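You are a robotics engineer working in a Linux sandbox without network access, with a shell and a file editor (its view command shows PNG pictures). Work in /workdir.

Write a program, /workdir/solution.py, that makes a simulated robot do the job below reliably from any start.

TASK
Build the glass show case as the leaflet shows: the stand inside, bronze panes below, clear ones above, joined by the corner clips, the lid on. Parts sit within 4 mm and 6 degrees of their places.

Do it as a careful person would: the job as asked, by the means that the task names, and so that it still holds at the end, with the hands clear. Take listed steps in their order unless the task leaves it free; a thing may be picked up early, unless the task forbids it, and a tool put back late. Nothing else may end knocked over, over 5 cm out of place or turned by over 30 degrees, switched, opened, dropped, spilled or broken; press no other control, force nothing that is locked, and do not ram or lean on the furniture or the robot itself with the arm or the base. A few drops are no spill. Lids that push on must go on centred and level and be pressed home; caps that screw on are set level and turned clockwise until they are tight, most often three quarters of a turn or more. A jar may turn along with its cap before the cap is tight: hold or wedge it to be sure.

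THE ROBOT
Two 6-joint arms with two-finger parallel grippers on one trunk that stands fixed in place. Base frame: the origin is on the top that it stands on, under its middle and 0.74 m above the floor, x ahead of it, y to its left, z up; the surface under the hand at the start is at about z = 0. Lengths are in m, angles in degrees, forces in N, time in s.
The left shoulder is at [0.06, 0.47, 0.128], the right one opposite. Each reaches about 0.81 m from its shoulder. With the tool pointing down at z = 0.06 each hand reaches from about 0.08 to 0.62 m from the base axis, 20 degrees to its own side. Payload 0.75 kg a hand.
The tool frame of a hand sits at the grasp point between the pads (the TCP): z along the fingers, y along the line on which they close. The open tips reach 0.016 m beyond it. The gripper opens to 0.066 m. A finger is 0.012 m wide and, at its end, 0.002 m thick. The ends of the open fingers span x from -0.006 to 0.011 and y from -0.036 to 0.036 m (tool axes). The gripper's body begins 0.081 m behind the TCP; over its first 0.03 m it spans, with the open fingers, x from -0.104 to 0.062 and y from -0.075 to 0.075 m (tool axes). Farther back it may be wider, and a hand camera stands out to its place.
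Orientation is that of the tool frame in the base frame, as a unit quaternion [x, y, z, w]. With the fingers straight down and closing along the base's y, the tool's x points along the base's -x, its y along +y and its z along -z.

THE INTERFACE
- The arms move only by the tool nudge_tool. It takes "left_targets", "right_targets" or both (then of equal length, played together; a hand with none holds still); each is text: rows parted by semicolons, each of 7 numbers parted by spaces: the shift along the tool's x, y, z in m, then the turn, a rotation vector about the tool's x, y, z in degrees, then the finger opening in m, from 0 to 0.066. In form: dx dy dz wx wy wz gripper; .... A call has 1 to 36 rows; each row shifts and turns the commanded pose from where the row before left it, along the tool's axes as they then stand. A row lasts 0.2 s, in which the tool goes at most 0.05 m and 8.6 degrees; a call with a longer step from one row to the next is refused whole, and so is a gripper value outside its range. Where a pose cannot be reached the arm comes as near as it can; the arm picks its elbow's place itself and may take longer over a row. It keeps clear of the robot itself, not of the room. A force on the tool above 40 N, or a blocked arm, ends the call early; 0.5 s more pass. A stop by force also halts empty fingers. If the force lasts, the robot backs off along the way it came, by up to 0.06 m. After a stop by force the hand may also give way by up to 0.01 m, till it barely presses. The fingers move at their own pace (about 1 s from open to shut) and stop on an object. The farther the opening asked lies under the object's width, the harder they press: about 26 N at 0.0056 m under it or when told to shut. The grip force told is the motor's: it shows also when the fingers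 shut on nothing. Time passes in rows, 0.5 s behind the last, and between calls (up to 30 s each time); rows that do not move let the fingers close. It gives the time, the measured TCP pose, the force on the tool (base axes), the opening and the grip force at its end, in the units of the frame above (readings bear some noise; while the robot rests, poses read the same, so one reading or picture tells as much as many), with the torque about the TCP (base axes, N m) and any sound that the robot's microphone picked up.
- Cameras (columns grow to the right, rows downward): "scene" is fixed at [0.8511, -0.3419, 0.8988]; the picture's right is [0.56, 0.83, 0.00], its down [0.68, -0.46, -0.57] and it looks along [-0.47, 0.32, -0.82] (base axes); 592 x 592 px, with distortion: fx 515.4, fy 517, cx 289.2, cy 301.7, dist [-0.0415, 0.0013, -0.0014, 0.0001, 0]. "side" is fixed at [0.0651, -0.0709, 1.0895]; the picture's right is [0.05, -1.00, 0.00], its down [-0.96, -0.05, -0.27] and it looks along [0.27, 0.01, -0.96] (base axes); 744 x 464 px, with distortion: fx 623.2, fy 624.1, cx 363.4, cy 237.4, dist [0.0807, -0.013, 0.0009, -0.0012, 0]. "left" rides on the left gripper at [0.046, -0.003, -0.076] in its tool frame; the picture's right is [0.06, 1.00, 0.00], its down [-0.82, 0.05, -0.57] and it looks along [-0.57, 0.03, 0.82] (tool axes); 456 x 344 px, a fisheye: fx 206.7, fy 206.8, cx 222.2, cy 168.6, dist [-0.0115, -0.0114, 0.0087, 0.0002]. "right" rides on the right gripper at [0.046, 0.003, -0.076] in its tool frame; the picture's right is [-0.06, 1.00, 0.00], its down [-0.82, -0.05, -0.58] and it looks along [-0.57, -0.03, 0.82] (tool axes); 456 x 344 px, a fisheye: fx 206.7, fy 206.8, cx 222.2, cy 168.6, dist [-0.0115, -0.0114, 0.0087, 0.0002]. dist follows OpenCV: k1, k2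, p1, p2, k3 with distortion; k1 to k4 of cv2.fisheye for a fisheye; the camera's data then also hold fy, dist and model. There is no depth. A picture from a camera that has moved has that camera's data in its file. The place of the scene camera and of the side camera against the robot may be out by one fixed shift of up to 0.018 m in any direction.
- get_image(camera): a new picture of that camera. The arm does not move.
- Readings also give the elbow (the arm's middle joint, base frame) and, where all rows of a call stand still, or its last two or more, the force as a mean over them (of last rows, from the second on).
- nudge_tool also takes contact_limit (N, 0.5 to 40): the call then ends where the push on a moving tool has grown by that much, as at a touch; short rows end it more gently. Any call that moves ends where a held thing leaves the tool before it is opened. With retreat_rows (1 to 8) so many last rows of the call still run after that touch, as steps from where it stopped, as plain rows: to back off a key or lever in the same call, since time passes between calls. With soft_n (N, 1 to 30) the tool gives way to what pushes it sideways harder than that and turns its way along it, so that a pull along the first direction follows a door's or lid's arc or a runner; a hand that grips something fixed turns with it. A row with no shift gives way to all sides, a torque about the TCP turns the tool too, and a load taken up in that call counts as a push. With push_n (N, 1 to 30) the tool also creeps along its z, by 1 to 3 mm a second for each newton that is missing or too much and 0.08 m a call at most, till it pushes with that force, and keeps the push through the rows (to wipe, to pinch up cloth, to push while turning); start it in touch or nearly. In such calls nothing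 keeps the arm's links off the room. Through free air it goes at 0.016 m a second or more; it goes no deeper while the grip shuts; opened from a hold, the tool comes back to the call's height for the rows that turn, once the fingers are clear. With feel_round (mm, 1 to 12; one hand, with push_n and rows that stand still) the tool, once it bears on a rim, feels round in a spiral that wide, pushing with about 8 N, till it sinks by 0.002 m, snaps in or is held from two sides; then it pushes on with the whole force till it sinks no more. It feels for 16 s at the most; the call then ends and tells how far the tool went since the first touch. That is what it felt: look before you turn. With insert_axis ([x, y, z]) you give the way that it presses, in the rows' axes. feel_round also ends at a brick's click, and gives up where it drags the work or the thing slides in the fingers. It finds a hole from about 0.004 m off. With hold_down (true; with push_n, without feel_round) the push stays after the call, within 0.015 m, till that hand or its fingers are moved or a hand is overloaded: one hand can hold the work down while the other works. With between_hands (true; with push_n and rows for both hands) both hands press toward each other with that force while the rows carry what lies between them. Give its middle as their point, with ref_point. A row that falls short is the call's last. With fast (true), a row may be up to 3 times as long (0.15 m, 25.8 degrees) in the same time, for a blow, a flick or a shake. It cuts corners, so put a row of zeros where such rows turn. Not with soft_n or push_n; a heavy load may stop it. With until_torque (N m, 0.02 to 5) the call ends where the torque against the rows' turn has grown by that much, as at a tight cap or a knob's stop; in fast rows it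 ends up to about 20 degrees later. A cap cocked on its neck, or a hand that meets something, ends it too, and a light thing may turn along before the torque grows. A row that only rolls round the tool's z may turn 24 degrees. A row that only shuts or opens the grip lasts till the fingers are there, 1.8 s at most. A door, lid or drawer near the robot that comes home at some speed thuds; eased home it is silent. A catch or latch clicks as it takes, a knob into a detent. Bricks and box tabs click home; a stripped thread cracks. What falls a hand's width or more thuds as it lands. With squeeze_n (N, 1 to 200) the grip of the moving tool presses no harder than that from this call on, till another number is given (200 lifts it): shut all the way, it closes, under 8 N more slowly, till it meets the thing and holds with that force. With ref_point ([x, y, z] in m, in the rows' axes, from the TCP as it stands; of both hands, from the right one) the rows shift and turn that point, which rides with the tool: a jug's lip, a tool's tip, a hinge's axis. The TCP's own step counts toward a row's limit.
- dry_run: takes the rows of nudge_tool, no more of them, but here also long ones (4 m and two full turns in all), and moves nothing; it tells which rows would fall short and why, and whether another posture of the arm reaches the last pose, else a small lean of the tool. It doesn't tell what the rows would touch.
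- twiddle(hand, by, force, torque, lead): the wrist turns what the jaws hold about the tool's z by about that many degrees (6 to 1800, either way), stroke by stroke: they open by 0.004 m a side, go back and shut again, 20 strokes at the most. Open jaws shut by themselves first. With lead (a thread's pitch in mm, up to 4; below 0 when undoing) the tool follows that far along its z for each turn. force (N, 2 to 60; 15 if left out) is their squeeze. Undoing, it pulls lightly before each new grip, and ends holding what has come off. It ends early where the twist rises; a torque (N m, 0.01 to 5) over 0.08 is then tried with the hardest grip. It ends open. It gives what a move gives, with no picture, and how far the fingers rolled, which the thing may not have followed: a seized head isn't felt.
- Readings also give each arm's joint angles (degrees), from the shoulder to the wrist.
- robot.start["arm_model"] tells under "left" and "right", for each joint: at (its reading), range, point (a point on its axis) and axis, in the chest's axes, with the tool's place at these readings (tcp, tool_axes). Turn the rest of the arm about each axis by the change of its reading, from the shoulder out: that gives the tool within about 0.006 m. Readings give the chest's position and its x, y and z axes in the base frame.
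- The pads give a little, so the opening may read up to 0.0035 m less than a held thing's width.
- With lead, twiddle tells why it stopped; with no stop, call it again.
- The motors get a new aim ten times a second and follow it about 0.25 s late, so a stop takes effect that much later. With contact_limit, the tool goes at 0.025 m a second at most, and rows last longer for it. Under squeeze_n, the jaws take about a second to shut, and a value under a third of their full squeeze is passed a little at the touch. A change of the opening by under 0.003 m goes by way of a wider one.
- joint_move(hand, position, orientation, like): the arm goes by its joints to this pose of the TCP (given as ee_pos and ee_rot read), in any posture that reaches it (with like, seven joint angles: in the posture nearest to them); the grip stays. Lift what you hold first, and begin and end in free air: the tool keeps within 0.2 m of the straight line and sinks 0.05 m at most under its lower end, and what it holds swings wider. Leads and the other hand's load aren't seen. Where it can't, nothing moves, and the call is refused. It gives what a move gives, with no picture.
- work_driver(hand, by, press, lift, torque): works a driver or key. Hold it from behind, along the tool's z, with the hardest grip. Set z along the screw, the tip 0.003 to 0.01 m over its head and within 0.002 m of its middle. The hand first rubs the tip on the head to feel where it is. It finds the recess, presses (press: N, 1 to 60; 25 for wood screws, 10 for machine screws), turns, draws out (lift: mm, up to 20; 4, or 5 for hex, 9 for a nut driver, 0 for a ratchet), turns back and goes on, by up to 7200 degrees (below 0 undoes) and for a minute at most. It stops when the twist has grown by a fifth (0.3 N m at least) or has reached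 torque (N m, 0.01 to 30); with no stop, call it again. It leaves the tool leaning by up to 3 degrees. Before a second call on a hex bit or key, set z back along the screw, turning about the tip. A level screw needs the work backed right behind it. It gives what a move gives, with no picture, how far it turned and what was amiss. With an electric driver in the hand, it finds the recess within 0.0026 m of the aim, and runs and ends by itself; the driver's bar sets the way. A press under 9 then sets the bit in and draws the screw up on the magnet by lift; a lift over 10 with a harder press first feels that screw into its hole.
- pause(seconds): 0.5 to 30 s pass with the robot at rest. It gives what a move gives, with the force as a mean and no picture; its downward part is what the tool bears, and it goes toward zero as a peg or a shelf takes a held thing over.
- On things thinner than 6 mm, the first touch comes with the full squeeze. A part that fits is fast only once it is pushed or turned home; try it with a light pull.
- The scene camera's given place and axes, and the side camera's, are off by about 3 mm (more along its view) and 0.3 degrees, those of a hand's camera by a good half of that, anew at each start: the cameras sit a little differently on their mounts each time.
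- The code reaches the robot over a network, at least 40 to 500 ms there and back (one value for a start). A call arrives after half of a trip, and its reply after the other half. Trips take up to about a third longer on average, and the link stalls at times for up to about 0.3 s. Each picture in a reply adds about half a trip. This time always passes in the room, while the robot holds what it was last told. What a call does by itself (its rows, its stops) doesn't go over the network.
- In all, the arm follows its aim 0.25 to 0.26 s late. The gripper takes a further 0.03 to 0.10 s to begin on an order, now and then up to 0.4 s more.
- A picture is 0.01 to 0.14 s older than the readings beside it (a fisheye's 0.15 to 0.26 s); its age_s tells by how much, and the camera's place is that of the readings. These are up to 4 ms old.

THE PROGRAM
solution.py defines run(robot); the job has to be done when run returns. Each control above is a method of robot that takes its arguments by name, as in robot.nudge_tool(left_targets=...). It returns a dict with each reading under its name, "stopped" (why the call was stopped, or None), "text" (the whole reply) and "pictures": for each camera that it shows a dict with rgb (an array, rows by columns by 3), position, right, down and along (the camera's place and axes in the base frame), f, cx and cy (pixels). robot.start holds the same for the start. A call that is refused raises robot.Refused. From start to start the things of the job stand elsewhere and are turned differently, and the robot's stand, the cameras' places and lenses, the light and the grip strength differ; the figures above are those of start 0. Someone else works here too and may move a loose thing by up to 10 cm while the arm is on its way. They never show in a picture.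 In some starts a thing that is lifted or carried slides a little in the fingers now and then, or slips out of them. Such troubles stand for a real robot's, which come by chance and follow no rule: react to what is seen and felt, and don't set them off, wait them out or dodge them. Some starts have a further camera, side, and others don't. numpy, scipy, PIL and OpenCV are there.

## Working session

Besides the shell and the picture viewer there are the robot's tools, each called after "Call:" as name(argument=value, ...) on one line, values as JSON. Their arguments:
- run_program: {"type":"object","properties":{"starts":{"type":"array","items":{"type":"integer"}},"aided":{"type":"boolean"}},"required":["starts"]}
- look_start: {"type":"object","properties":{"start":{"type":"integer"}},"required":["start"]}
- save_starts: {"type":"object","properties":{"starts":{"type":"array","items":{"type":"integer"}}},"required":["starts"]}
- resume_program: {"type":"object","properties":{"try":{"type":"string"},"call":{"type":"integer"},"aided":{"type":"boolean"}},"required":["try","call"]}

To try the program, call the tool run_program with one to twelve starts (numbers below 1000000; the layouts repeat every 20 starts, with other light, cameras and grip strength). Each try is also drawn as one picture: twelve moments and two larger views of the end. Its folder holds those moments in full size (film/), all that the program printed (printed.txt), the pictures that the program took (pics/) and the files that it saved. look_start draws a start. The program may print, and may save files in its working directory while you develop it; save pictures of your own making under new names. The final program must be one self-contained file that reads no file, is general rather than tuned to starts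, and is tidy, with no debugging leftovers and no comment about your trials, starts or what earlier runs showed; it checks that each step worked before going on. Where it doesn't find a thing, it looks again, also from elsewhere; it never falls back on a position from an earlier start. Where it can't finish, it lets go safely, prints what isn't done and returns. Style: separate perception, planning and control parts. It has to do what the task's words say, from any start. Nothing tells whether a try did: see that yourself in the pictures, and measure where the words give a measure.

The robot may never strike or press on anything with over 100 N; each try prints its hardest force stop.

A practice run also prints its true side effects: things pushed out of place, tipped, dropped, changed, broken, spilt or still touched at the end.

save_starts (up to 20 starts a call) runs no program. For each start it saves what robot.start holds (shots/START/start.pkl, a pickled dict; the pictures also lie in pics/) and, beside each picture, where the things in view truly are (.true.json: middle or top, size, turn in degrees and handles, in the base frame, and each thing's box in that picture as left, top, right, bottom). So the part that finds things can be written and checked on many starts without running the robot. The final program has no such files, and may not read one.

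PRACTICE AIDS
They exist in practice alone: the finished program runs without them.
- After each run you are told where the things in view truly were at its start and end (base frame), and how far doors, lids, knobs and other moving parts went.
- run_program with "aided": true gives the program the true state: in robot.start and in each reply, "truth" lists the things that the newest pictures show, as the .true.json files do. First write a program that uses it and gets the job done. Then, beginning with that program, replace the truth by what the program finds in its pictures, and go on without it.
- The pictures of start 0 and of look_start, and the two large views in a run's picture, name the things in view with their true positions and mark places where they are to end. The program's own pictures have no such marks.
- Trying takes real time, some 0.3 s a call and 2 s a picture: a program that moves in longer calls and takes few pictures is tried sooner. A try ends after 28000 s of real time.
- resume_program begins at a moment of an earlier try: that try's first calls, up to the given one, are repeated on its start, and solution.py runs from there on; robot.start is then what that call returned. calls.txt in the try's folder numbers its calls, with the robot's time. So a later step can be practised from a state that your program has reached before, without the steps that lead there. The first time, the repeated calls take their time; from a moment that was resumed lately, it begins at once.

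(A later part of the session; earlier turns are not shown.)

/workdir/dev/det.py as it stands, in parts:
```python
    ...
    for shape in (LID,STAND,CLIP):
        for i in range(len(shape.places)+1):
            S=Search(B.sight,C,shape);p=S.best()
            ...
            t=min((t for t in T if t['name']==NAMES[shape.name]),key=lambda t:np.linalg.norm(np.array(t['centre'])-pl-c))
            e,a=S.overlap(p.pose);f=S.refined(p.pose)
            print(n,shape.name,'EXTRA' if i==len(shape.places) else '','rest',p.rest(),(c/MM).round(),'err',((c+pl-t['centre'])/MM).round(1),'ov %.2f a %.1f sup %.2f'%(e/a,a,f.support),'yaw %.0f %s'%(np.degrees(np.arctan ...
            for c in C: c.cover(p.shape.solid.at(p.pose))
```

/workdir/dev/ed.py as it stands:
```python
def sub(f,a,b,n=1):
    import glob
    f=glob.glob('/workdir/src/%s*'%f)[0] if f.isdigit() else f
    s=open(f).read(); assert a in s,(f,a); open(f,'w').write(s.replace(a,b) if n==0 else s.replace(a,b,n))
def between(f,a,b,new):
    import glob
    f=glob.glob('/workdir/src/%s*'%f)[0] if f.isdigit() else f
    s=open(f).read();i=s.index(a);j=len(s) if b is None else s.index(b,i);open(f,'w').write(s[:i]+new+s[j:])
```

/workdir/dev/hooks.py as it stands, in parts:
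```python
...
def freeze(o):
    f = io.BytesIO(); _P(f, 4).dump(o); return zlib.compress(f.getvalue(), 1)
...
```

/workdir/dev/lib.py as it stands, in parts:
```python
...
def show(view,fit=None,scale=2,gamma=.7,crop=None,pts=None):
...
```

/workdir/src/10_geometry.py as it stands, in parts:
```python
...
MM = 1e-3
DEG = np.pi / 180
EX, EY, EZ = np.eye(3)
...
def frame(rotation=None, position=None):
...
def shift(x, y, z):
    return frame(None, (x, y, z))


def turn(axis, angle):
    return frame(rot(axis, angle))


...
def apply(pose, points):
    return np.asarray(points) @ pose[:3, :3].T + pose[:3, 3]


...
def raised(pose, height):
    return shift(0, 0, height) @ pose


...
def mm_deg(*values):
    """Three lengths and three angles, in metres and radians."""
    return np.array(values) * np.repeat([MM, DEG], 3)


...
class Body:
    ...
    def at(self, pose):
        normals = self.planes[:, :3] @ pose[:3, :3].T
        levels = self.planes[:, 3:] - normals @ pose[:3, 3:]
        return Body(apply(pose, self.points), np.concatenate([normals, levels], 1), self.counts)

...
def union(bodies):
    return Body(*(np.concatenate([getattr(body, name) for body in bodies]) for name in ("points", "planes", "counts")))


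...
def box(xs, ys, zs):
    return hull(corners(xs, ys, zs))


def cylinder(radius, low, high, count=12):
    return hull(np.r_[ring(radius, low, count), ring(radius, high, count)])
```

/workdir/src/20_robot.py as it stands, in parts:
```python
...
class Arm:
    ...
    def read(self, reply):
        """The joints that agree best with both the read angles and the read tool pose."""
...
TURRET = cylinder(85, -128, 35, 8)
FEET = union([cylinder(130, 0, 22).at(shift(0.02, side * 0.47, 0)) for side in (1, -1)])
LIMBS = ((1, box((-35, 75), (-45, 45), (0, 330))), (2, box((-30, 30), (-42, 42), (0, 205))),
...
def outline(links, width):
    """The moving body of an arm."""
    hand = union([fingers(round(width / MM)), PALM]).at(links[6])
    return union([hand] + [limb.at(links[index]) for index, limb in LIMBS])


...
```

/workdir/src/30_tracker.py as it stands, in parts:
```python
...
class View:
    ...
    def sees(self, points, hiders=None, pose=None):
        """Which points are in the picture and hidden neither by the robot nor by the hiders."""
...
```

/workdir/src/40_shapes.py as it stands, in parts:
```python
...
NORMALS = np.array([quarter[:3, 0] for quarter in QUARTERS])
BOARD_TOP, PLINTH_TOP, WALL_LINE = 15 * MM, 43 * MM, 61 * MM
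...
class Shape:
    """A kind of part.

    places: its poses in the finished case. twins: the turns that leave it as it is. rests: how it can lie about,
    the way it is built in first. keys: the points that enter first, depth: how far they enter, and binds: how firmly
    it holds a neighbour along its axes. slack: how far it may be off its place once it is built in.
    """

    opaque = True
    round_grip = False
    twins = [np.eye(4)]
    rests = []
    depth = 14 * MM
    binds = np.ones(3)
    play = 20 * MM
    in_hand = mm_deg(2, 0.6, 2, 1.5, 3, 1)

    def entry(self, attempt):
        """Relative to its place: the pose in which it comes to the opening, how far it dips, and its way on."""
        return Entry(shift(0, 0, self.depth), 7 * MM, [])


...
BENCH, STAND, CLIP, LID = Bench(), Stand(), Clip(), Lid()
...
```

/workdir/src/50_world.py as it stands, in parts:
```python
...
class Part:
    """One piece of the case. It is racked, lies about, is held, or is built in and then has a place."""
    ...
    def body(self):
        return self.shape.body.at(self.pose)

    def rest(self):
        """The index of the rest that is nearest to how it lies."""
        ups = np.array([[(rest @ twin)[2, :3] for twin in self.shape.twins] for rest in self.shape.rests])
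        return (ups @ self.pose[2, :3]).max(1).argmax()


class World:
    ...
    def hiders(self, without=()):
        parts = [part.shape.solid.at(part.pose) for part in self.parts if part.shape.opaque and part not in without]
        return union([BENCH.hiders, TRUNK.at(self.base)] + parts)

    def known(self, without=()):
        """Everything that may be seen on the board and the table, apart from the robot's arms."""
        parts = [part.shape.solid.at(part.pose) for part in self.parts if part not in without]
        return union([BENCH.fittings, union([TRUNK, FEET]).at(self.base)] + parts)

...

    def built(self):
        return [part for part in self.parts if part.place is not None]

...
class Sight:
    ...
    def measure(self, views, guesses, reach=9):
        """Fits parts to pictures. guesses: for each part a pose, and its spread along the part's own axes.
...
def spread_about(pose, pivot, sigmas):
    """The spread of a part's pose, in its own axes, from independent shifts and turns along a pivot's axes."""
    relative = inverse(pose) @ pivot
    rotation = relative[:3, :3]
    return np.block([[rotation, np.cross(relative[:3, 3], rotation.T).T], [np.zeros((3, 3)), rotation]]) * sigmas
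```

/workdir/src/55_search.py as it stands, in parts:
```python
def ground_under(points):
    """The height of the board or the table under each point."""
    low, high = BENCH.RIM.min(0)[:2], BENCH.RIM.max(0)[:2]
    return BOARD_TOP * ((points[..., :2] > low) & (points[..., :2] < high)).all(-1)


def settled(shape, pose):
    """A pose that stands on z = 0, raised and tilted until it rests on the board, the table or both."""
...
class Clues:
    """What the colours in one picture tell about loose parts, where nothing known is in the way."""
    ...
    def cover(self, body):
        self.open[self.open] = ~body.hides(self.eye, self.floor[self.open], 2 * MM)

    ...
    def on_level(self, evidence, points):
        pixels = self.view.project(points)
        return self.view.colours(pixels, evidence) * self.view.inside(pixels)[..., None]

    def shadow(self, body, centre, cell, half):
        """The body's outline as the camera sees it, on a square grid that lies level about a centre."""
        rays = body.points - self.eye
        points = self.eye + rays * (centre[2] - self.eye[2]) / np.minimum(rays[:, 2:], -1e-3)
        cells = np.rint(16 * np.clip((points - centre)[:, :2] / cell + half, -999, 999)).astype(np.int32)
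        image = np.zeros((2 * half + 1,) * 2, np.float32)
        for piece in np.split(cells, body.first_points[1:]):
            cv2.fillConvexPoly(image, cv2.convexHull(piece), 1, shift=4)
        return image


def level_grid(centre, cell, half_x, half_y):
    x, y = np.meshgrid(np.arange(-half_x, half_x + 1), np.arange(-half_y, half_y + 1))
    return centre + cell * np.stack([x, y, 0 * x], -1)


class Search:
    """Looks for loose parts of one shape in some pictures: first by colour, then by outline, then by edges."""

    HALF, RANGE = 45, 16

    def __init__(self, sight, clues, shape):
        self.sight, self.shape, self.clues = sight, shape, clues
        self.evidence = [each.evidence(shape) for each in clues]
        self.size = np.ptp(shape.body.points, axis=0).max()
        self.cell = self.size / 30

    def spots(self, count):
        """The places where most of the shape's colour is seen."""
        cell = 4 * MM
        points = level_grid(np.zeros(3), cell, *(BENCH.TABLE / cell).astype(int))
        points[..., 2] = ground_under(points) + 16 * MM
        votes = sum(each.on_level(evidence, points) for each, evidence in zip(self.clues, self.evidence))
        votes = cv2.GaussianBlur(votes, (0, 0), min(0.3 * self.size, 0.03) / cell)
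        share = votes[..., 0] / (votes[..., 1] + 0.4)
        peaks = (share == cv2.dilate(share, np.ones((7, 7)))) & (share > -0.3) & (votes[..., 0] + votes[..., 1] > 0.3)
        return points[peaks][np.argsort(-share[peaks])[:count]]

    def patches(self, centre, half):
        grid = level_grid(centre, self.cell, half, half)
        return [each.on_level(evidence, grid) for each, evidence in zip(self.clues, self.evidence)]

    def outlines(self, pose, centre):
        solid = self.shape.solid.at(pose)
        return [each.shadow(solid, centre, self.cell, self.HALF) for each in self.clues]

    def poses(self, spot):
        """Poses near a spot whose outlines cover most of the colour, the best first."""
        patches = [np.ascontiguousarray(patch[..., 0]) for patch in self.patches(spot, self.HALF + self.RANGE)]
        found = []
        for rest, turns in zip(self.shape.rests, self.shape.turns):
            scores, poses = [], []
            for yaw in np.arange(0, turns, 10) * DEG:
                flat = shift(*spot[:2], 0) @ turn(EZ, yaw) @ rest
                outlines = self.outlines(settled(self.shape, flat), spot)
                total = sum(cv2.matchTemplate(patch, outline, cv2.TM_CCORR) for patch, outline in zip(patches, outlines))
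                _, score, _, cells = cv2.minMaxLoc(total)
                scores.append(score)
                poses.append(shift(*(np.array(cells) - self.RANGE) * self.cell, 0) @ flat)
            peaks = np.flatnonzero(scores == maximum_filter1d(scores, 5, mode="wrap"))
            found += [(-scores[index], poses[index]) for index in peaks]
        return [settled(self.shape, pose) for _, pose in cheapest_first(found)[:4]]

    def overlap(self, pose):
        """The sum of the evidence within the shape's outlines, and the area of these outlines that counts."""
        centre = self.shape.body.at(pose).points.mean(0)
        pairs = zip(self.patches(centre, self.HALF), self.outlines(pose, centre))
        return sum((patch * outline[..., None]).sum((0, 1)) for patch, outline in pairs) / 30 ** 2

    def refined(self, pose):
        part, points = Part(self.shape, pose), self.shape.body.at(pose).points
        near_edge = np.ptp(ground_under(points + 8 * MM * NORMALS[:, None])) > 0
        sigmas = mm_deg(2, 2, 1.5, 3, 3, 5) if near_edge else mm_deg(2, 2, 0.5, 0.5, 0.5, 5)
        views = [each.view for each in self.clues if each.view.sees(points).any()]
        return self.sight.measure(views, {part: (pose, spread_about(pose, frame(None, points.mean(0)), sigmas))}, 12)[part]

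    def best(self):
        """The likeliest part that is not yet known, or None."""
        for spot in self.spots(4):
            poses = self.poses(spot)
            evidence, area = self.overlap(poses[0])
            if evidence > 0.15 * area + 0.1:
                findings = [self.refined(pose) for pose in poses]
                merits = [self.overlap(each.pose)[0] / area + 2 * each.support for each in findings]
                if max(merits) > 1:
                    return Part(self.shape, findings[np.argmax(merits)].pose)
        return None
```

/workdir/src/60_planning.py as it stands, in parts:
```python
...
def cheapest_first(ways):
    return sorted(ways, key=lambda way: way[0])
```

```bash
cd /workdir; cat > dev/t.py <<'E'
exec(open('dev/ed.py').read())
sub('20','''FEET = union([cylinder(130, 0, 22).at(shift(0.02, side * 0.47, 0)) for side in (1, -1)])''',
'''FEET = union([cylinder(68, 0, 70)] + [piece.at(shift(0, side * 0.47, 0)) for side in (1, -1) for piece in (
    cylinder(122, 0, 20).at(shift(0.03, 0, 0)), box((-170, 130), (-75, 75), (0, 165)))])''')
between('55','class Search:',None,'''class Search:
    """Looks for loose parts of one shape in some pictures: first by colour, then by outline, then by edges."""

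    HALF, RANGE = 45, 16

    def __init__(self, sight, clues, shape):
        self.sight, self.shape, self.clues = sight, shape, clues
        self.evidence = [each.evidence(shape) for each in clues]
        self.cell = np.ptp(shape.body.points, axis=0).max() / 30

    def spots(self, count):
        """The places where most of the shape's colour is seen."""
        cell, foot = 4 * MM, self.shape.body.points[self.shape.body.at(self.shape.rests[0]).points[:, 2] < MM]
        points = level_grid(np.zeros(3), cell, *(BENCH.TABLE / cell).astype(int))
        points[..., 2] = ground_under(points) + 16 * MM
        votes = sum(each.on_level(evidence, points) for each, evidence in zip(self.clues, self.evidence))
        votes = cv2.GaussianBlur(votes, (0, 0), 0.22 * np.ptp(foot[:, 0]) / cell)
        share = votes[..., 0] / (votes[..., 1] + 0.6)
        peaks = (share == cv2.dilate(share, np.ones((7, 7)))) & (share > -0.2) & (votes[..., 0] + votes[..., 1] > 0.5)
        return points[peaks][np.argsort(-share[peaks])[:count]]

    def patches(self, centre, half):
        grid = level_grid(centre, self.cell, half, half)
        return [each.on_level(evidence, grid) for each, evidence in zip(self.clues, self.evidence)]

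    def outlines(self, pose, centre):
        solid = self.shape.solid.at(pose)
        return [each.shadow(solid, centre, self.cell, self.HALF) for each in self.clues]

    def overlap(self, pose):
        """The sum of the evidence within the shape's outlines, and the area of these outlines that counts."""
        centre = self.shape.body.at(pose).points.mean(0)
        pairs = zip(self.patches(centre, self.HALF), self.outlines(pose, centre))
        return sum((patch * outline[..., None]).sum((0, 1)) for patch, outline in pairs) / 30 ** 2

    def poses(self, spot):
        """Poses near a spot whose outlines cover most of the colour, the best first."""
        patches = [np.ascontiguousarray(patch[..., 0]) for patch in self.patches(spot, self.HALF + self.RANGE)]
        levels = np.unique(ground_under(spot + 20 * self.cell * NORMALS))
        found = []
        for level, (rest, turns) in itertools.product(levels, zip(self.shape.rests, self.shape.turns)):
            scores, poses = [], []
            for yaw in np.arange(0, turns, 10) * DEG:
                flat = shift(*spot[:2], 0) @ turn(EZ, yaw) @ rest
                outlines = self.outlines(raised(flat, level), spot)
                total = sum(cv2.matchTemplate(patch, outline, cv2.TM_CCORR) for patch, outline in zip(patches, outlines))
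                _, score, _, cells = cv2.minMaxLoc(total)
                scores.append(score)
                poses.append(shift(*(np.array(cells) - self.RANGE) * self.cell, 0) @ flat)
            for index in np.flatnonzero(scores == maximum_filter1d(scores, 5, mode="wrap")):
                flat, lying = raised(poses[index], level), settled(self.shape, poses[index])
                found += [lying] if np.allclose(flat, lying) else [lying, flat]
        ranked = [pose for _, pose in cheapest_first((-self.overlap(pose)[0], pose) for pose in found)]
        return [pose for index, pose in enumerate(ranked)
                if all(self.shape.apart(pose, other) > 2 * self.cell for other in ranked[:index])][:6]

    def refined(self, pose):
        part, points = Part(self.shape, pose), self.shape.body.at(pose).points
        views = [each.view for each in self.clues if each.view.sees(points).any()]
        return self.sight.measure(views, {part: (pose, part.lying_spread(2))}, 12)[part]

    def best(self):
        """The likeliest part that is not yet known, or None."""
        for spot in self.spots(4):
            poses = self.poses(spot)
            evidence, area = self.overlap(poses[0])
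            if evidence > 0.15 * area + 0.1:
                findings = [self.refined(pose) for pose in poses]
                merits = [self.overlap(each.pose)[0] / area + 2 * each.support for each in findings]
                best = findings[np.argmax(merits)]
                if best.support > 0.35 and max(merits) > 1.2:
                    return Part(self.shape, best.pose)
        return None
''')
sub('50','''    def rest(self):''','''    def lying_spread(self, shifted):
        """The spread of its pose when it may have slid by some millimetres; on the board's edge it may also tilt."""
        points = self.body().points
        on_edge = np.ptp(ground_under(points + 4 * MM * NORMALS[:, None])) > 0
        sigmas = mm_deg(shifted, shifted, *((1, 2, 2) if on_edge else (0.5, 0.5, 0.5)), 5)
        return spread_about(self.pose, frame(None, points.mean(0)), sigmas)

    def rest(self):''')
sub('40','''    def entry(self, attempt):
        """Relative''','''    def apart(self, pose, other):
        """By how much two poses differ, at the point where they differ most."""
        points = self.body.points
        return min(np.linalg.norm(apply(pose @ twin, points) - apply(other, points), axis=1).max() for twin in self.twins)

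    def entry(self, attempt):
        """Relative''')
sub('55','''        return image
''','''        return 0.5 * (image + cv2.erode(image, np.ones((3, 3))))
''')
E
python3 dev/t.py; (python3 dev/det.py 20 41 62 84 106 > /tmp/a.txt 2>&1 &  python3 dev/det.py 128 149 192 213 237 259 > /tmp/b.txt 2>&1; wait); cat /tmp/a.txt /tmp/b.txt | cut -c1-125
```

```text
20 lid  rest 0 [  58. -407.   36.] err [-0.8 -1.3 -0.7] ov 0.79 a 1.5 sup 0.57 yaw 76 -104.0 tilt 1 2.8s
20 stand  rest 1 [242. 352.  19.] err [ 2.2  0.  -0.4] ov 0.69 a 1.6 sup 0.49 yaw -2 83.0 tilt 82 4.9s
20 clip  rest 0 [ 42. 368.  31.] err [-0.   0.4  0. ] ov 0.87 a 5.1 sup 0.76 yaw -163 16.0 tilt 0 8.3s
20 clip  rest 0 [121. 382.  31.] err [ 1.  -0.2 -0.2] ov 0.93 a 3.2 sup 0.78 yaw -77 103.0 tilt 0 11.2s
20 clip  rest 0 [  2. 288.  31.] err [-0.5  0.3  0. ] ov 0.69 a 5.2 sup 0.67 yaw -107 73.0 tilt 0 14.7s
20 clip  rest 0 [ 83. 308.  31.] err [-0.8 -0.6 -0. ] ov 0.74 a 3.1 sup 0.77 yaw 168 -12.0 tilt 0 17.4s
41 lid  rest 0 [  52. -373.   37.] err [-0.1 -0.1 -0.1] ov 0.76 a 1.4 sup 0.72 yaw -3 -4.0 tilt 0 2.9s
41 stand  rest 1 [127. 460.  18.] err [-0.1 -0.3 -0.6] ov 0.63 a 2.1 sup 0.44 yaw 87 -172.0 tilt 82 5.8s
41 clip  rest 1 [ 84. 458.  15.] err [0.2 2.2 0.8] ov 0.66 a 8.7 sup 0.65 yaw -121 151.0 tilt 90 9.5s
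41 clip  rest 0 [-73. 387.  31.] err [ 0.   0.4 -0.3] ov 0.91 a 5.0 sup 0.70 yaw -80 101.0 tilt 0 12.7s
41 clip  rest 0 [ 80. 295.  31.] err [-0.2  0.2  0.1] ov 0.84 a 6.3 sup 0.68 yaw -0 180.0 tilt 0 16.3s
41 clip  rest 0 [-27. 302.  31.] err [-1.3  0.6  0.1] ov 0.80 a 5.5 sup 0.68 yaw 136 -44.0 tilt 0 19.6s
62 lid  rest 0 [  26. -393.   23.] err [  5.9 -14.5 -14.3] ov 0.85 a 2.0 sup 0.66 yaw 57 57.0 tilt 3 2.8s
62 stand  rest 0 [195. 326.  49.] err [ 0.8 -0.3 -0.3] ov 0.62 a 2.1 sup 0.65 yaw 0 -139.0 tilt 1 6.2s
62 clip  rest 2 [ 88. 444.   8.] err [0.1 0.4 0.5] ov 0.92 a 6.6 sup 0.83 yaw -22 158.0 tilt 90 10.1s
62 clip  rest 0 [  4. 406.  32.] err [-0.   0.4  0.8] ov 0.94 a 4.5 sup 0.74 yaw -30 150.0 tilt 1 14.7s
62 clip  rest 0 [ 99. 358.  31.] err [0.9 0.6 0.2] ov 0.88 a 4.9 sup 0.73 yaw 47 -133.0 tilt 0 18.3s
62 clip  rest 0 [-15. 304.  31.] err [0.4 1.  0. ] ov 0.87 a 4.3 sup 0.70 yaw -2 177.0 tilt 0 21.8s
84 lid  rest 0 [  35. -424.   36.] err [ 0.3 -1.3 -0.2] ov 0.87 a 1.1 sup 0.53 yaw 53 -127.0 tilt 8 3.0s
84 stand  rest 0 [189. 315.  48.] err [ 1.1  0.1 -0.7] ov 0.79 a 3.0 sup 0.64 yaw 0 168.0 tilt 0 6.9s
84 clip  rest 0 [ 64. 451.  16.] err [ 1.   1.7 -0.1] ov 0.94 a 7.8 sup 0.77 yaw 14 -166.0 tilt 0 10.5s
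84 clip  rest 0 [ 81. 389.  31.] err [0.  0.  0.1] ov 0.84 a 5.2 sup 0.72 yaw -151 29.0 tilt 0 13.9s
84 clip  rest 0 [ 85. 285.  31.] err [-0.2 -0.1  0.3] ov 0.74 a 3.6 sup 0.68 yaw 136 -44.0 tilt 0 17.6s
84 clip  rest 0 [-26. 298.  31.] err [-0.4  0.2  0.1] ov 0.38 a 7.5 sup 0.57 yaw 87 -92.0 tilt 0 21.1s
106 lid  rest 0 [  30. -414.   36.] err [-0.5 -0.4 -0.8] ov 0.76 a 1.1 sup 0.74 yaw 3 -177.0 tilt 1 2.8s
106 stand  rest 1 [127. 456.  18.] err [ 1.7  0.7 -0.5] ov 0.62 a 1.6 sup 0.54 yaw 91 178.0 tilt 83 5.0s
106 clip  rest 0 [-44. 403.  31.] err [-0.6  0.8  0.1] ov 0.65 a 4.4 sup 0.75 yaw 155 -24.0 tilt 1 9.9s
106 clip  rest 0 [ 28. 331.  31.] err [-0.5 -0.1 -0. ] ov 0.67 a 4.6 sup 0.75 yaw 128 -52.0 tilt 0 12.7s
106 clip  rest 0 [ 27. 420.  31.] err [-0.6  1.1  0.5] ov 0.66 a 5.1 sup 0.76 yaw 130 -50.0 tilt 0 17.6s
106 clip  rest 0 [-38. 344.  31.] err [ 0.3  0.  -0. ] ov 0.55 a 4.7 sup 0.60 yaw 13 -167.0 tilt 0 20.8s
128 lid  rest 0 [  87. -419.   36.] err [ 0.3 -1.5 -1. ] ov 0.77 a 1.2 sup 0.62 yaw 36 -144.0 tilt 1 3.6s
128 stand  rest 0 [191. 289.  49.] err [ 0.6 -0.3 -0.2] ov 0.73 a 2.2 sup 0.66 yaw 0 -21.0 tilt 0 7.1s
128 clip  rest 2 [ 39. 463.   8.] err [-0.3  0.6  0.2] ov 0.98 a 5.1 sup 0.89 yaw -168 -169.0 tilt 90 10.3s
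128 clip  rest 0 [-32. 373.  31.] err [-0.3  0.2 -0. ] ov 0.73 a 4.8 sup 0.67 yaw -129 51.0 tilt 0 13.1s
128 clip  rest 0 [ 90. 340.  31.] err [-0.2  0.7 -0. ] ov 0.78 a 4.5 sup 0.67 yaw 152 -28.0 tilt 0 16.1s
128 clip  rest 0 [ 11. 304.  31.] err [-0.2 -0.  -0.1] ov 0.64 a 3.4 sup 0.63 yaw -80 100.0 tilt 0 19.3s
149 lid  rest 0 [  43. -436.   32.] err [ 0.3 -1.3 -1.8] ov 0.78 a 1.7 sup 0.59 yaw 1 1.0 tilt 9 3.0s
149 stand  rest 0 [132. 304.  49.] err [ 0.   0.1 -0.1] ov 0.70 a 2.3 sup 0.62 yaw 0 132.0 tilt 0 5.7s
149 clip  rest 0 [-13. 447.  16.] err [ 0.4  1.2 -0.3] ov 0.94 a 3.7 sup 0.78 yaw -6 174.0 tilt 0 9.0s
149 clip  rest 0 [ 48. 443.  16.] err [ 0.3  2.5 -0.4] ov 0.86 a 4.3 sup 0.78 yaw 33 -145.0 tilt 0 14.0s
149 clip  rest 0 [ 61. 315.  31.] err [-0.2  0.8  0.1] ov 0.80 a 3.9 sup 0.68 yaw 36 -144.0 tilt 0 16.9s
149 clip  rest 0 [-59. 320.  31.] err [ 0.   1.  -0.3] ov 0.59 a 3.0 sup 0.62 yaw -68 113.0 tilt 0 19.4s
192 lid  rest 0 [  77. -414.   36.] err [ 0.1 -2.5 -1.1] ov 0.76 a 1.4 sup 0.60 yaw 23 113.0 tilt 0 3.3s
192 stand  rest 0 [231. 374.  34.] err [ 0.6  0.5 -0.1] ov 0.78 a 1.2 sup 0.67 yaw 0 -126.0 tilt 0 6.2s
192 clip  rest 0 [ 59. 415.  31.] err [-0.2 -0.2  0.4] ov 0.94 a 5.2 sup 0.80 yaw -165 15.0 tilt 1 11.8s
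192 clip  rest 0 [ 10. 400.  31.] err [ 0.3 -0.3  0.5] ov 0.82 a 4.7 sup 0.72 yaw -78 103.0 tilt 1 16.5s
192 clip  rest 0 [ 80. 295.  31.] err [-0.2  0.   0.1] ov 0.63 a 4.4 sup 0.68 yaw -0 -180.0 tilt 0 18.9s
192 clip  rest 0 [-14. 301.  31.] err [ 0.4  0.7 -0. ] ov 0.50 a 4.1 sup 0.64 yaw -43 137.0 tilt 0 22.0s
213 lid  rest 0 [  44. -346.   37.] err [ 0.3 -0.1  0.3] ov 0.35 a 2.6 sup 0.68 yaw 10 -170.0 tilt 1 2.7s
213 stand  rest 0 [132. 296.  49.] err [ 0.5  0.5 -0.3] ov 0.77 a 2.5 sup 0.73 yaw 0 -174.0 tilt 0 5.7s
213 clip  rest 0 [ 34. 453.  16.] err [ 0.6  0.9 -0.4] ov 0.89 a 2.9 sup 0.84 yaw 102 -77.0 tilt 0 8.9s
213 clip  rest 0 [-29. 361.  31.] err [-0.5  1.7 -0. ] ov 0.75 a 2.9 sup 0.70 yaw 44 -135.0 tilt 0 11.9s
213 clip  rest 0 [101. 393.  31.] err [ 0.5  0.5 -0.2] ov 0.82 a 3.1 sup 0.73 yaw 89 -90.0 tilt 0 14.9s
213 clip  rest 0 [-58. 411.  31.] err [-0.4  1.   0.4] ov 0.83 a 2.1 sup 0.82 yaw 106 -75.0 tilt 0 19.6s
237 lid  rest 0 [  86. -436.   34.] err [-0.9 -2.4 -1.1] ov 0.52 a 1.4 sup 0.46 yaw 64 -116.0 tilt 7 3.4s
237 stand  rest 0 [174. 310.  48.] err [ 1.  -0.  -1.3] ov 0.75 a 2.2 sup 0.64 yaw 0 -84.0 tilt 1 7.3s
237 clip  rest 0 [106. 452.  16.] err [ 1.   0.2 -0.4] ov 0.82 a 3.8 sup 0.83 yaw -129 51.0 tilt 0 11.0s
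237 clip  rest 0 [ 17. 407.  31.] err [-0.6  0.8  0.1] ov 0.88 a 2.8 sup 0.80 yaw 125 -56.0 tilt 1 15.8s
237 clip  rest 0 [ 80. 295.  31.] err [-0.1  0.3  0.2] ov 0.73 a 5.4 sup 0.71 yaw 0 180.0 tilt 0 19.3s
237 clip  rest 0 [ 22. 294.  31.] err [-0.4  1.1  0.1] ov 0.58 a 6.3 sup 0.72 yaw 46 -134.0 tilt 0 23.0s
259 lid  rest 0 [  37. -415.   37.] err [ 0.1 -0.6 -0.4] ov 0.81 a 1.5 sup 0.58 yaw 51 142.0 tilt 1 2.6s
259 stand  rest 0 [216. 399.  33.] err [ 1.1  1.2 -1. ] ov 0.76 a 1.7 sup 0.64 yaw 0 -51.0 tilt 1 5.9s
259 clip  rest 0 [ 58. 459.  16.] err [-0.5  1.2 -0.4] ov 0.97 a 3.3 sup 0.80 yaw 111 -70.0 tilt 0 8.8s
259 clip  rest 0 [ 80. 295.  31.] err [-0.   0.1  0.2] ov 0.77 a 5.9 sup 0.72 yaw -0 -180.0 tilt 0 11.9s
259 clip  rest 0 [-42. 381.  31.] err [-1.2  1.1 -0.1] ov 0.50 a 3.5 sup 0.53 yaw 148 -32.0 tilt 0 14.0s
259 clip  rest 0 [ 37. 276.  31.] err [-0.3  0.6 -0. ] ov 0.53 a 4.0 sup 0.57 yaw 101 -80.0 tilt 0 17.5s
259 clip EXTRA rest 2 [-117. -108.    8.] err [-153.8 -383.   -23. ] ov 0.22 a 2.8 sup 0.54 yaw -89 -80.0 tilt 90 21.0s
```

```bash
cd /workdir; cp -r src dev/src_v3; cat > dev/t.py <<'E'
exec(open('dev/ed.py').read())
# ---- search
sub('55','''                flat, lying = raised(poses[index], level), settled(self.shape, poses[index])
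                found += [lying] if np.allclose(flat, lying) else [lying, flat]
''','''                steps = 3 * MM * np.r_[[np.zeros(3)], NORMALS][:1 if len(levels) == 1 else 5]
                found += [settled(self.shape, shift(*step) @ poses[index]) for step in steps]
''')
sub('55','''if all(self.shape.apart(pose, other) > 2 * self.cell for other in ranked[:index])][:6]''','''if all(self.shape.apart(pose, other) > 6.5 * MM for other in ranked[:index])][:6]''')
sub('55','''        ranked = [pose for _, pose in cheapest_first((-self.overlap(pose)[0], pose) for pose in found)]''','''        ranked = sorted(found, key=lambda pose: -self.overlap(pose)[0])[:30]''')
between('55','    def refined(',None,'''    def judge(self, pose, area=None):
        """The pose fitted to the edges, and its merit: above 1.3 or so for a part that is truly there."""
        part, points = Part(self.shape, pose), self.shape.body.at(pose).points
        views = [each.view for each in self.clues if each.view.sees(points).any()] or [self.clues[0].view]
        found = self.sight.measure(views, {part: (pose, part.lying_spread(2.5))}, 14)[part]
        evidence, own_area = self.overlap(found.pose)
        return evidence / (area or own_area + 0.05) + 2 * found.support, found.pose

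    def best(self):
        """The likeliest part that is not yet known, or None."""
        for spot in self.spots(4):
            poses = self.poses(spot)
            evidence, area = self.overlap(poses[0])
            if evidence > 0.15 * area + 0.1:
                merit, pose = max((self.judge(pose, area) for pose in poses), key=lambda verdict: verdict[0])
                if merit > 1.35:
                    return Part(self.shape, pose)
        return None


def find_missing(sight, views):
    """Adds to the world those of the missing parts that the pictures show."""
    world = sight.world
    clues = [Clues(view, world.known()) for view in views]
    for shape in (LID, STAND, CLIP):
        while world.lacks(shape) and (part := Search(sight, clues, shape).best()) is not None:
            world.parts.append(part)
            for each in clues:
                each.cover(part.solid())


def confirm(sight, view, part):
    """The pose of a part that is about to be picked up, from a picture taken just above it; None if it is not there."""
    if part.shape.tints and part.level() < BOARD_TOP + 5 * MM:
        merit, pose = Search(sight, [Clues(view, sight.world.known([part]))], part.shape).judge(part.pose)
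        return pose if merit > 1 else None
    found = sight.measure([view], {part: (part.pose, np.diag(part.shape.slack))}, 14)[part]
    return found.pose if found.support > 0.22 else None


def vanished(sight, view, parts):
    """Those of some loose parts whose places the picture shows empty."""
    clues = [Clues(view, sight.world.known(parts))] if parts else []
    overlaps = [Search(sight, clues, part.shape).overlap(part.pose) for part in parts]
    return [part for part, (evidence, area) in zip(parts, overlaps) if area > 0.5 and evidence < -0.6 * area]
''')
sub('40','''    rests = []
''','''    rests = tints = ()
''')
sub('50','''    def lying_spread(''','''    def solid(self):
        return self.shape.solid.at(self.pose)

    def level(self):
        return self.body().points[:, 2].min()

    def top(self):
        return self.body().points[:, 2].max()

    def lying_spread(''')
sub('50','''parts = [part.shape.solid.at(part.pose) for part in self.parts if part.shape.opaque''','''parts = [part.solid() for part in self.parts if part.shape.opaque''')
sub('50','''parts = [part.shape.solid.at(part.pose) for part in self.parts if part not in without]''','''parts = [part.solid() for part in self.parts if part not in without]''')
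sub('50','''    def built(self):''','''    def lacks(self, shape):
        return sum(part.shape is shape for part in self.parts) < len(shape.places)

    def built(self):''')
sub('/workdir/dev/det.py',"f=S.refined(p.pose)","f=S.judge(p.pose)")
sub('/workdir/dev/det.py',"sup %.2f'%(e/a,a,f.support)","merit %.2f'%(e/a,a,f[0])")
sub('/workdir/dev/det.py',"            for c in C: c.cover(p.shape.solid.at(p.pose))","            for c in C: c.cover(p.shape.solid.at(p.pose))\n    B.world.unexplored=[];open(f'dev/w{n}.bin','wb').write(freeze(B))")
sub('/workdir/dev/det.py',"range(len(shape.places)+1)","range(len(shape.places))")
E
python3 dev/t.py; python3 --version; (python3 dev/det.py 20 41 62 84 106 > /tmp/a.txt 2>&1 &  python3 dev/det.py 128 149 192 213 237 259 > /tmp/b.txt 2>&1; wait); cat /tmp/a.txt /tmp/b.txt | grep -v "clip  rest 0.* 31\.\]" | cut -c1-125; cat /tmp/a.txt /tmp/b.txt | wc -l
```

```text
Python 3.13.15
20 lid  rest 0 [  58. -407.   36.] err [-0.9 -1.2 -0.7] ov 0.79 a 1.5 merit 1.90 yaw 76 -104.0 tilt 2 3.2s
20 stand  rest 1 [242. 352.  19.] err [ 2.2 -0.  -0.4] ov 0.69 a 1.6 merit 1.67 yaw -2 83.0 tilt 82 5.4s
41 lid  rest 0 [  52. -373.   37.] err [-0.  -0.2 -0.2] ov 0.76 a 1.4 merit 2.17 yaw -3 -4.0 tilt 0 3.1s
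41 stand  rest 1 [127. 460.  18.] err [ 0.1 -0.4 -0.7] ov 0.63 a 2.1 merit 1.47 yaw 87 -172.0 tilt 81 6.1s
41 clip  rest 1 [ 84. 458.  15.] err [0.1 2.1 0.9] ov 0.66 a 8.7 merit 1.96 yaw -121 151.0 tilt 90 10.0s
62 lid  rest 0 [  18. -379.   36.] err [-1.8  0.3 -1. ] ov 0.82 a 1.9 merit 2.16 yaw 57 57.0 tilt 2 3.2s
62 stand  rest 0 [195. 326.  49.] err [ 0.8 -0.2 -0.4] ov 0.61 a 2.1 merit 1.92 yaw 0 -139.0 tilt 0 8.0s
62 clip  rest 2 [ 88. 444.   8.] err [0.1 0.4 0.5] ov 0.92 a 6.6 merit 2.57 yaw -22 158.0 tilt 90 11.4s
62 clip  rest 0 [  4. 406.  32.] err [-0.   0.3  0.8] ov 0.94 a 4.5 merit 2.42 yaw -30 150.0 tilt 1 19.0s
84 lid  rest 0 [  35. -424.   36.] err [ 0.3 -1.4 -0.3] ov 0.86 a 1.2 merit 1.89 yaw 53 -127.0 tilt 9 3.1s
84 stand  rest 0 [189. 315.  48.] err [ 1.3  0.3 -0.6] ov 0.78 a 3.0 merit 2.06 yaw 0 168.0 tilt 1 9.3s
84 clip  rest 0 [ 64. 451.  16.] err [ 1.   1.7 -0.1] ov 0.94 a 7.8 merit 2.48 yaw 14 -166.0 tilt 0 13.1s
106 lid  rest 0 [  30. -414.   36.] err [-0.5 -0.1 -0.6] ov 0.76 a 1.1 merit 2.21 yaw 3 -177.0 tilt 1 3.1s
106 stand  rest 1 [127. 456.  19.] err [ 1.7  0.8 -0.5] ov 0.63 a 1.6 merit 1.76 yaw 91 178.0 tilt 83 5.5s
106 clip  rest 0 [ 27. 420.  32.] err [-0.5  0.9  0.5] ov 0.66 a 5.1 merit 2.18 yaw 130 -50.0 tilt 0 24.2s
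128 lid  rest 0 [  87. -418.   36.] err [ 0.2 -1.3 -0.9] ov 0.77 a 1.2 merit 1.99 yaw 36 -144.0 tilt 1 3.6s
128 stand  rest 0 [191. 289.  49.] err [ 0.6 -0.2 -0.2] ov 0.73 a 2.2 merit 2.10 yaw 0 -21.0 tilt 0 8.6s
128 clip  rest 2 [ 39. 463.   8.] err [-0.3  0.6  0.2] ov 0.98 a 5.1 merit 2.75 yaw -168 -169.0 tilt 90 11.8s
149 lid  rest 0 [  43. -436.   33.] err [ 0.4 -0.8 -1.4] ov 0.78 a 1.7 merit 1.92 yaw 1 1.0 tilt 9 2.9s
149 stand  rest 0 [132. 304.  49.] err [ 0.1  0.1 -0.1] ov 0.70 a 2.3 merit 1.93 yaw 0 132.0 tilt 0 5.8s
149 clip  rest 0 [-13. 447.  16.] err [ 0.4  1.2 -0.3] ov 0.94 a 3.7 merit 2.49 yaw -6 174.0 tilt 0 8.7s
149 clip  rest 0 [ 48. 443.  16.] err [ 0.3  2.5 -0.4] ov 0.86 a 4.4 merit 2.41 yaw 33 -145.0 tilt 0 15.9s
192 lid  rest 0 [  77. -414.   36.] err [ 0.2 -2.3 -1. ] ov 0.76 a 1.4 merit 1.94 yaw 23 113.0 tilt 0 3.4s
192 stand  rest 0 [231. 375.  34.] err [ 0.7  0.5 -0.1] ov 0.78 a 1.2 merit 2.09 yaw 0 -126.0 tilt 0 7.1s
213 lid  rest 0 [  44. -346.   37.] err [ 0.2 -0.3  0.3] ov 0.35 a 2.6 merit 1.70 yaw 10 -170.0 tilt 1 2.8s
213 stand  rest 0 [132. 296.  49.] err [ 0.5  0.5 -0.3] ov 0.77 a 2.5 merit 2.21 yaw 0 -174.0 tilt 0 5.6s
213 clip  rest 0 [ 34. 453.  16.] err [ 0.6  0.9 -0.4] ov 0.89 a 2.9 merit 2.55 yaw 102 -77.0 tilt 0 8.7s
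237 lid  rest 0 [  87. -437.   33.] err [-0.4 -3.3 -2.2] ov 0.52 a 1.4 merit 1.40 yaw 64 -116.0 tilt 7 3.1s
237 stand  rest 0 [173. 310.  48.] err [ 0.4  0.1 -0.8] ov 0.74 a 2.2 merit 1.97 yaw 0 -84.0 tilt 1 8.2s
237 clip  rest 0 [106. 452.  16.] err [ 1.   0.2 -0.4] ov 0.82 a 3.8 merit 2.46 yaw -129 51.0 tilt 0 11.3s
259 lid  rest 0 [  37. -415.   37.] err [ 0.1 -0.6 -0.4] ov 0.81 a 1.5 merit 1.93 yaw 51 142.0 tilt 1 2.6s
259 stand  rest 0 [216. 399.  33.] err [ 1.   1.2 -1. ] ov 0.76 a 1.7 merit 2.02 yaw 0 -51.0 tilt 1 6.0s
259 clip  rest 0 [ 58. 459.  16.] err [-0.5  1.2 -0.4] ov 0.97 a 3.3 merit 2.56 yaw 111 -70.0 tilt 0 9.2s
66
```

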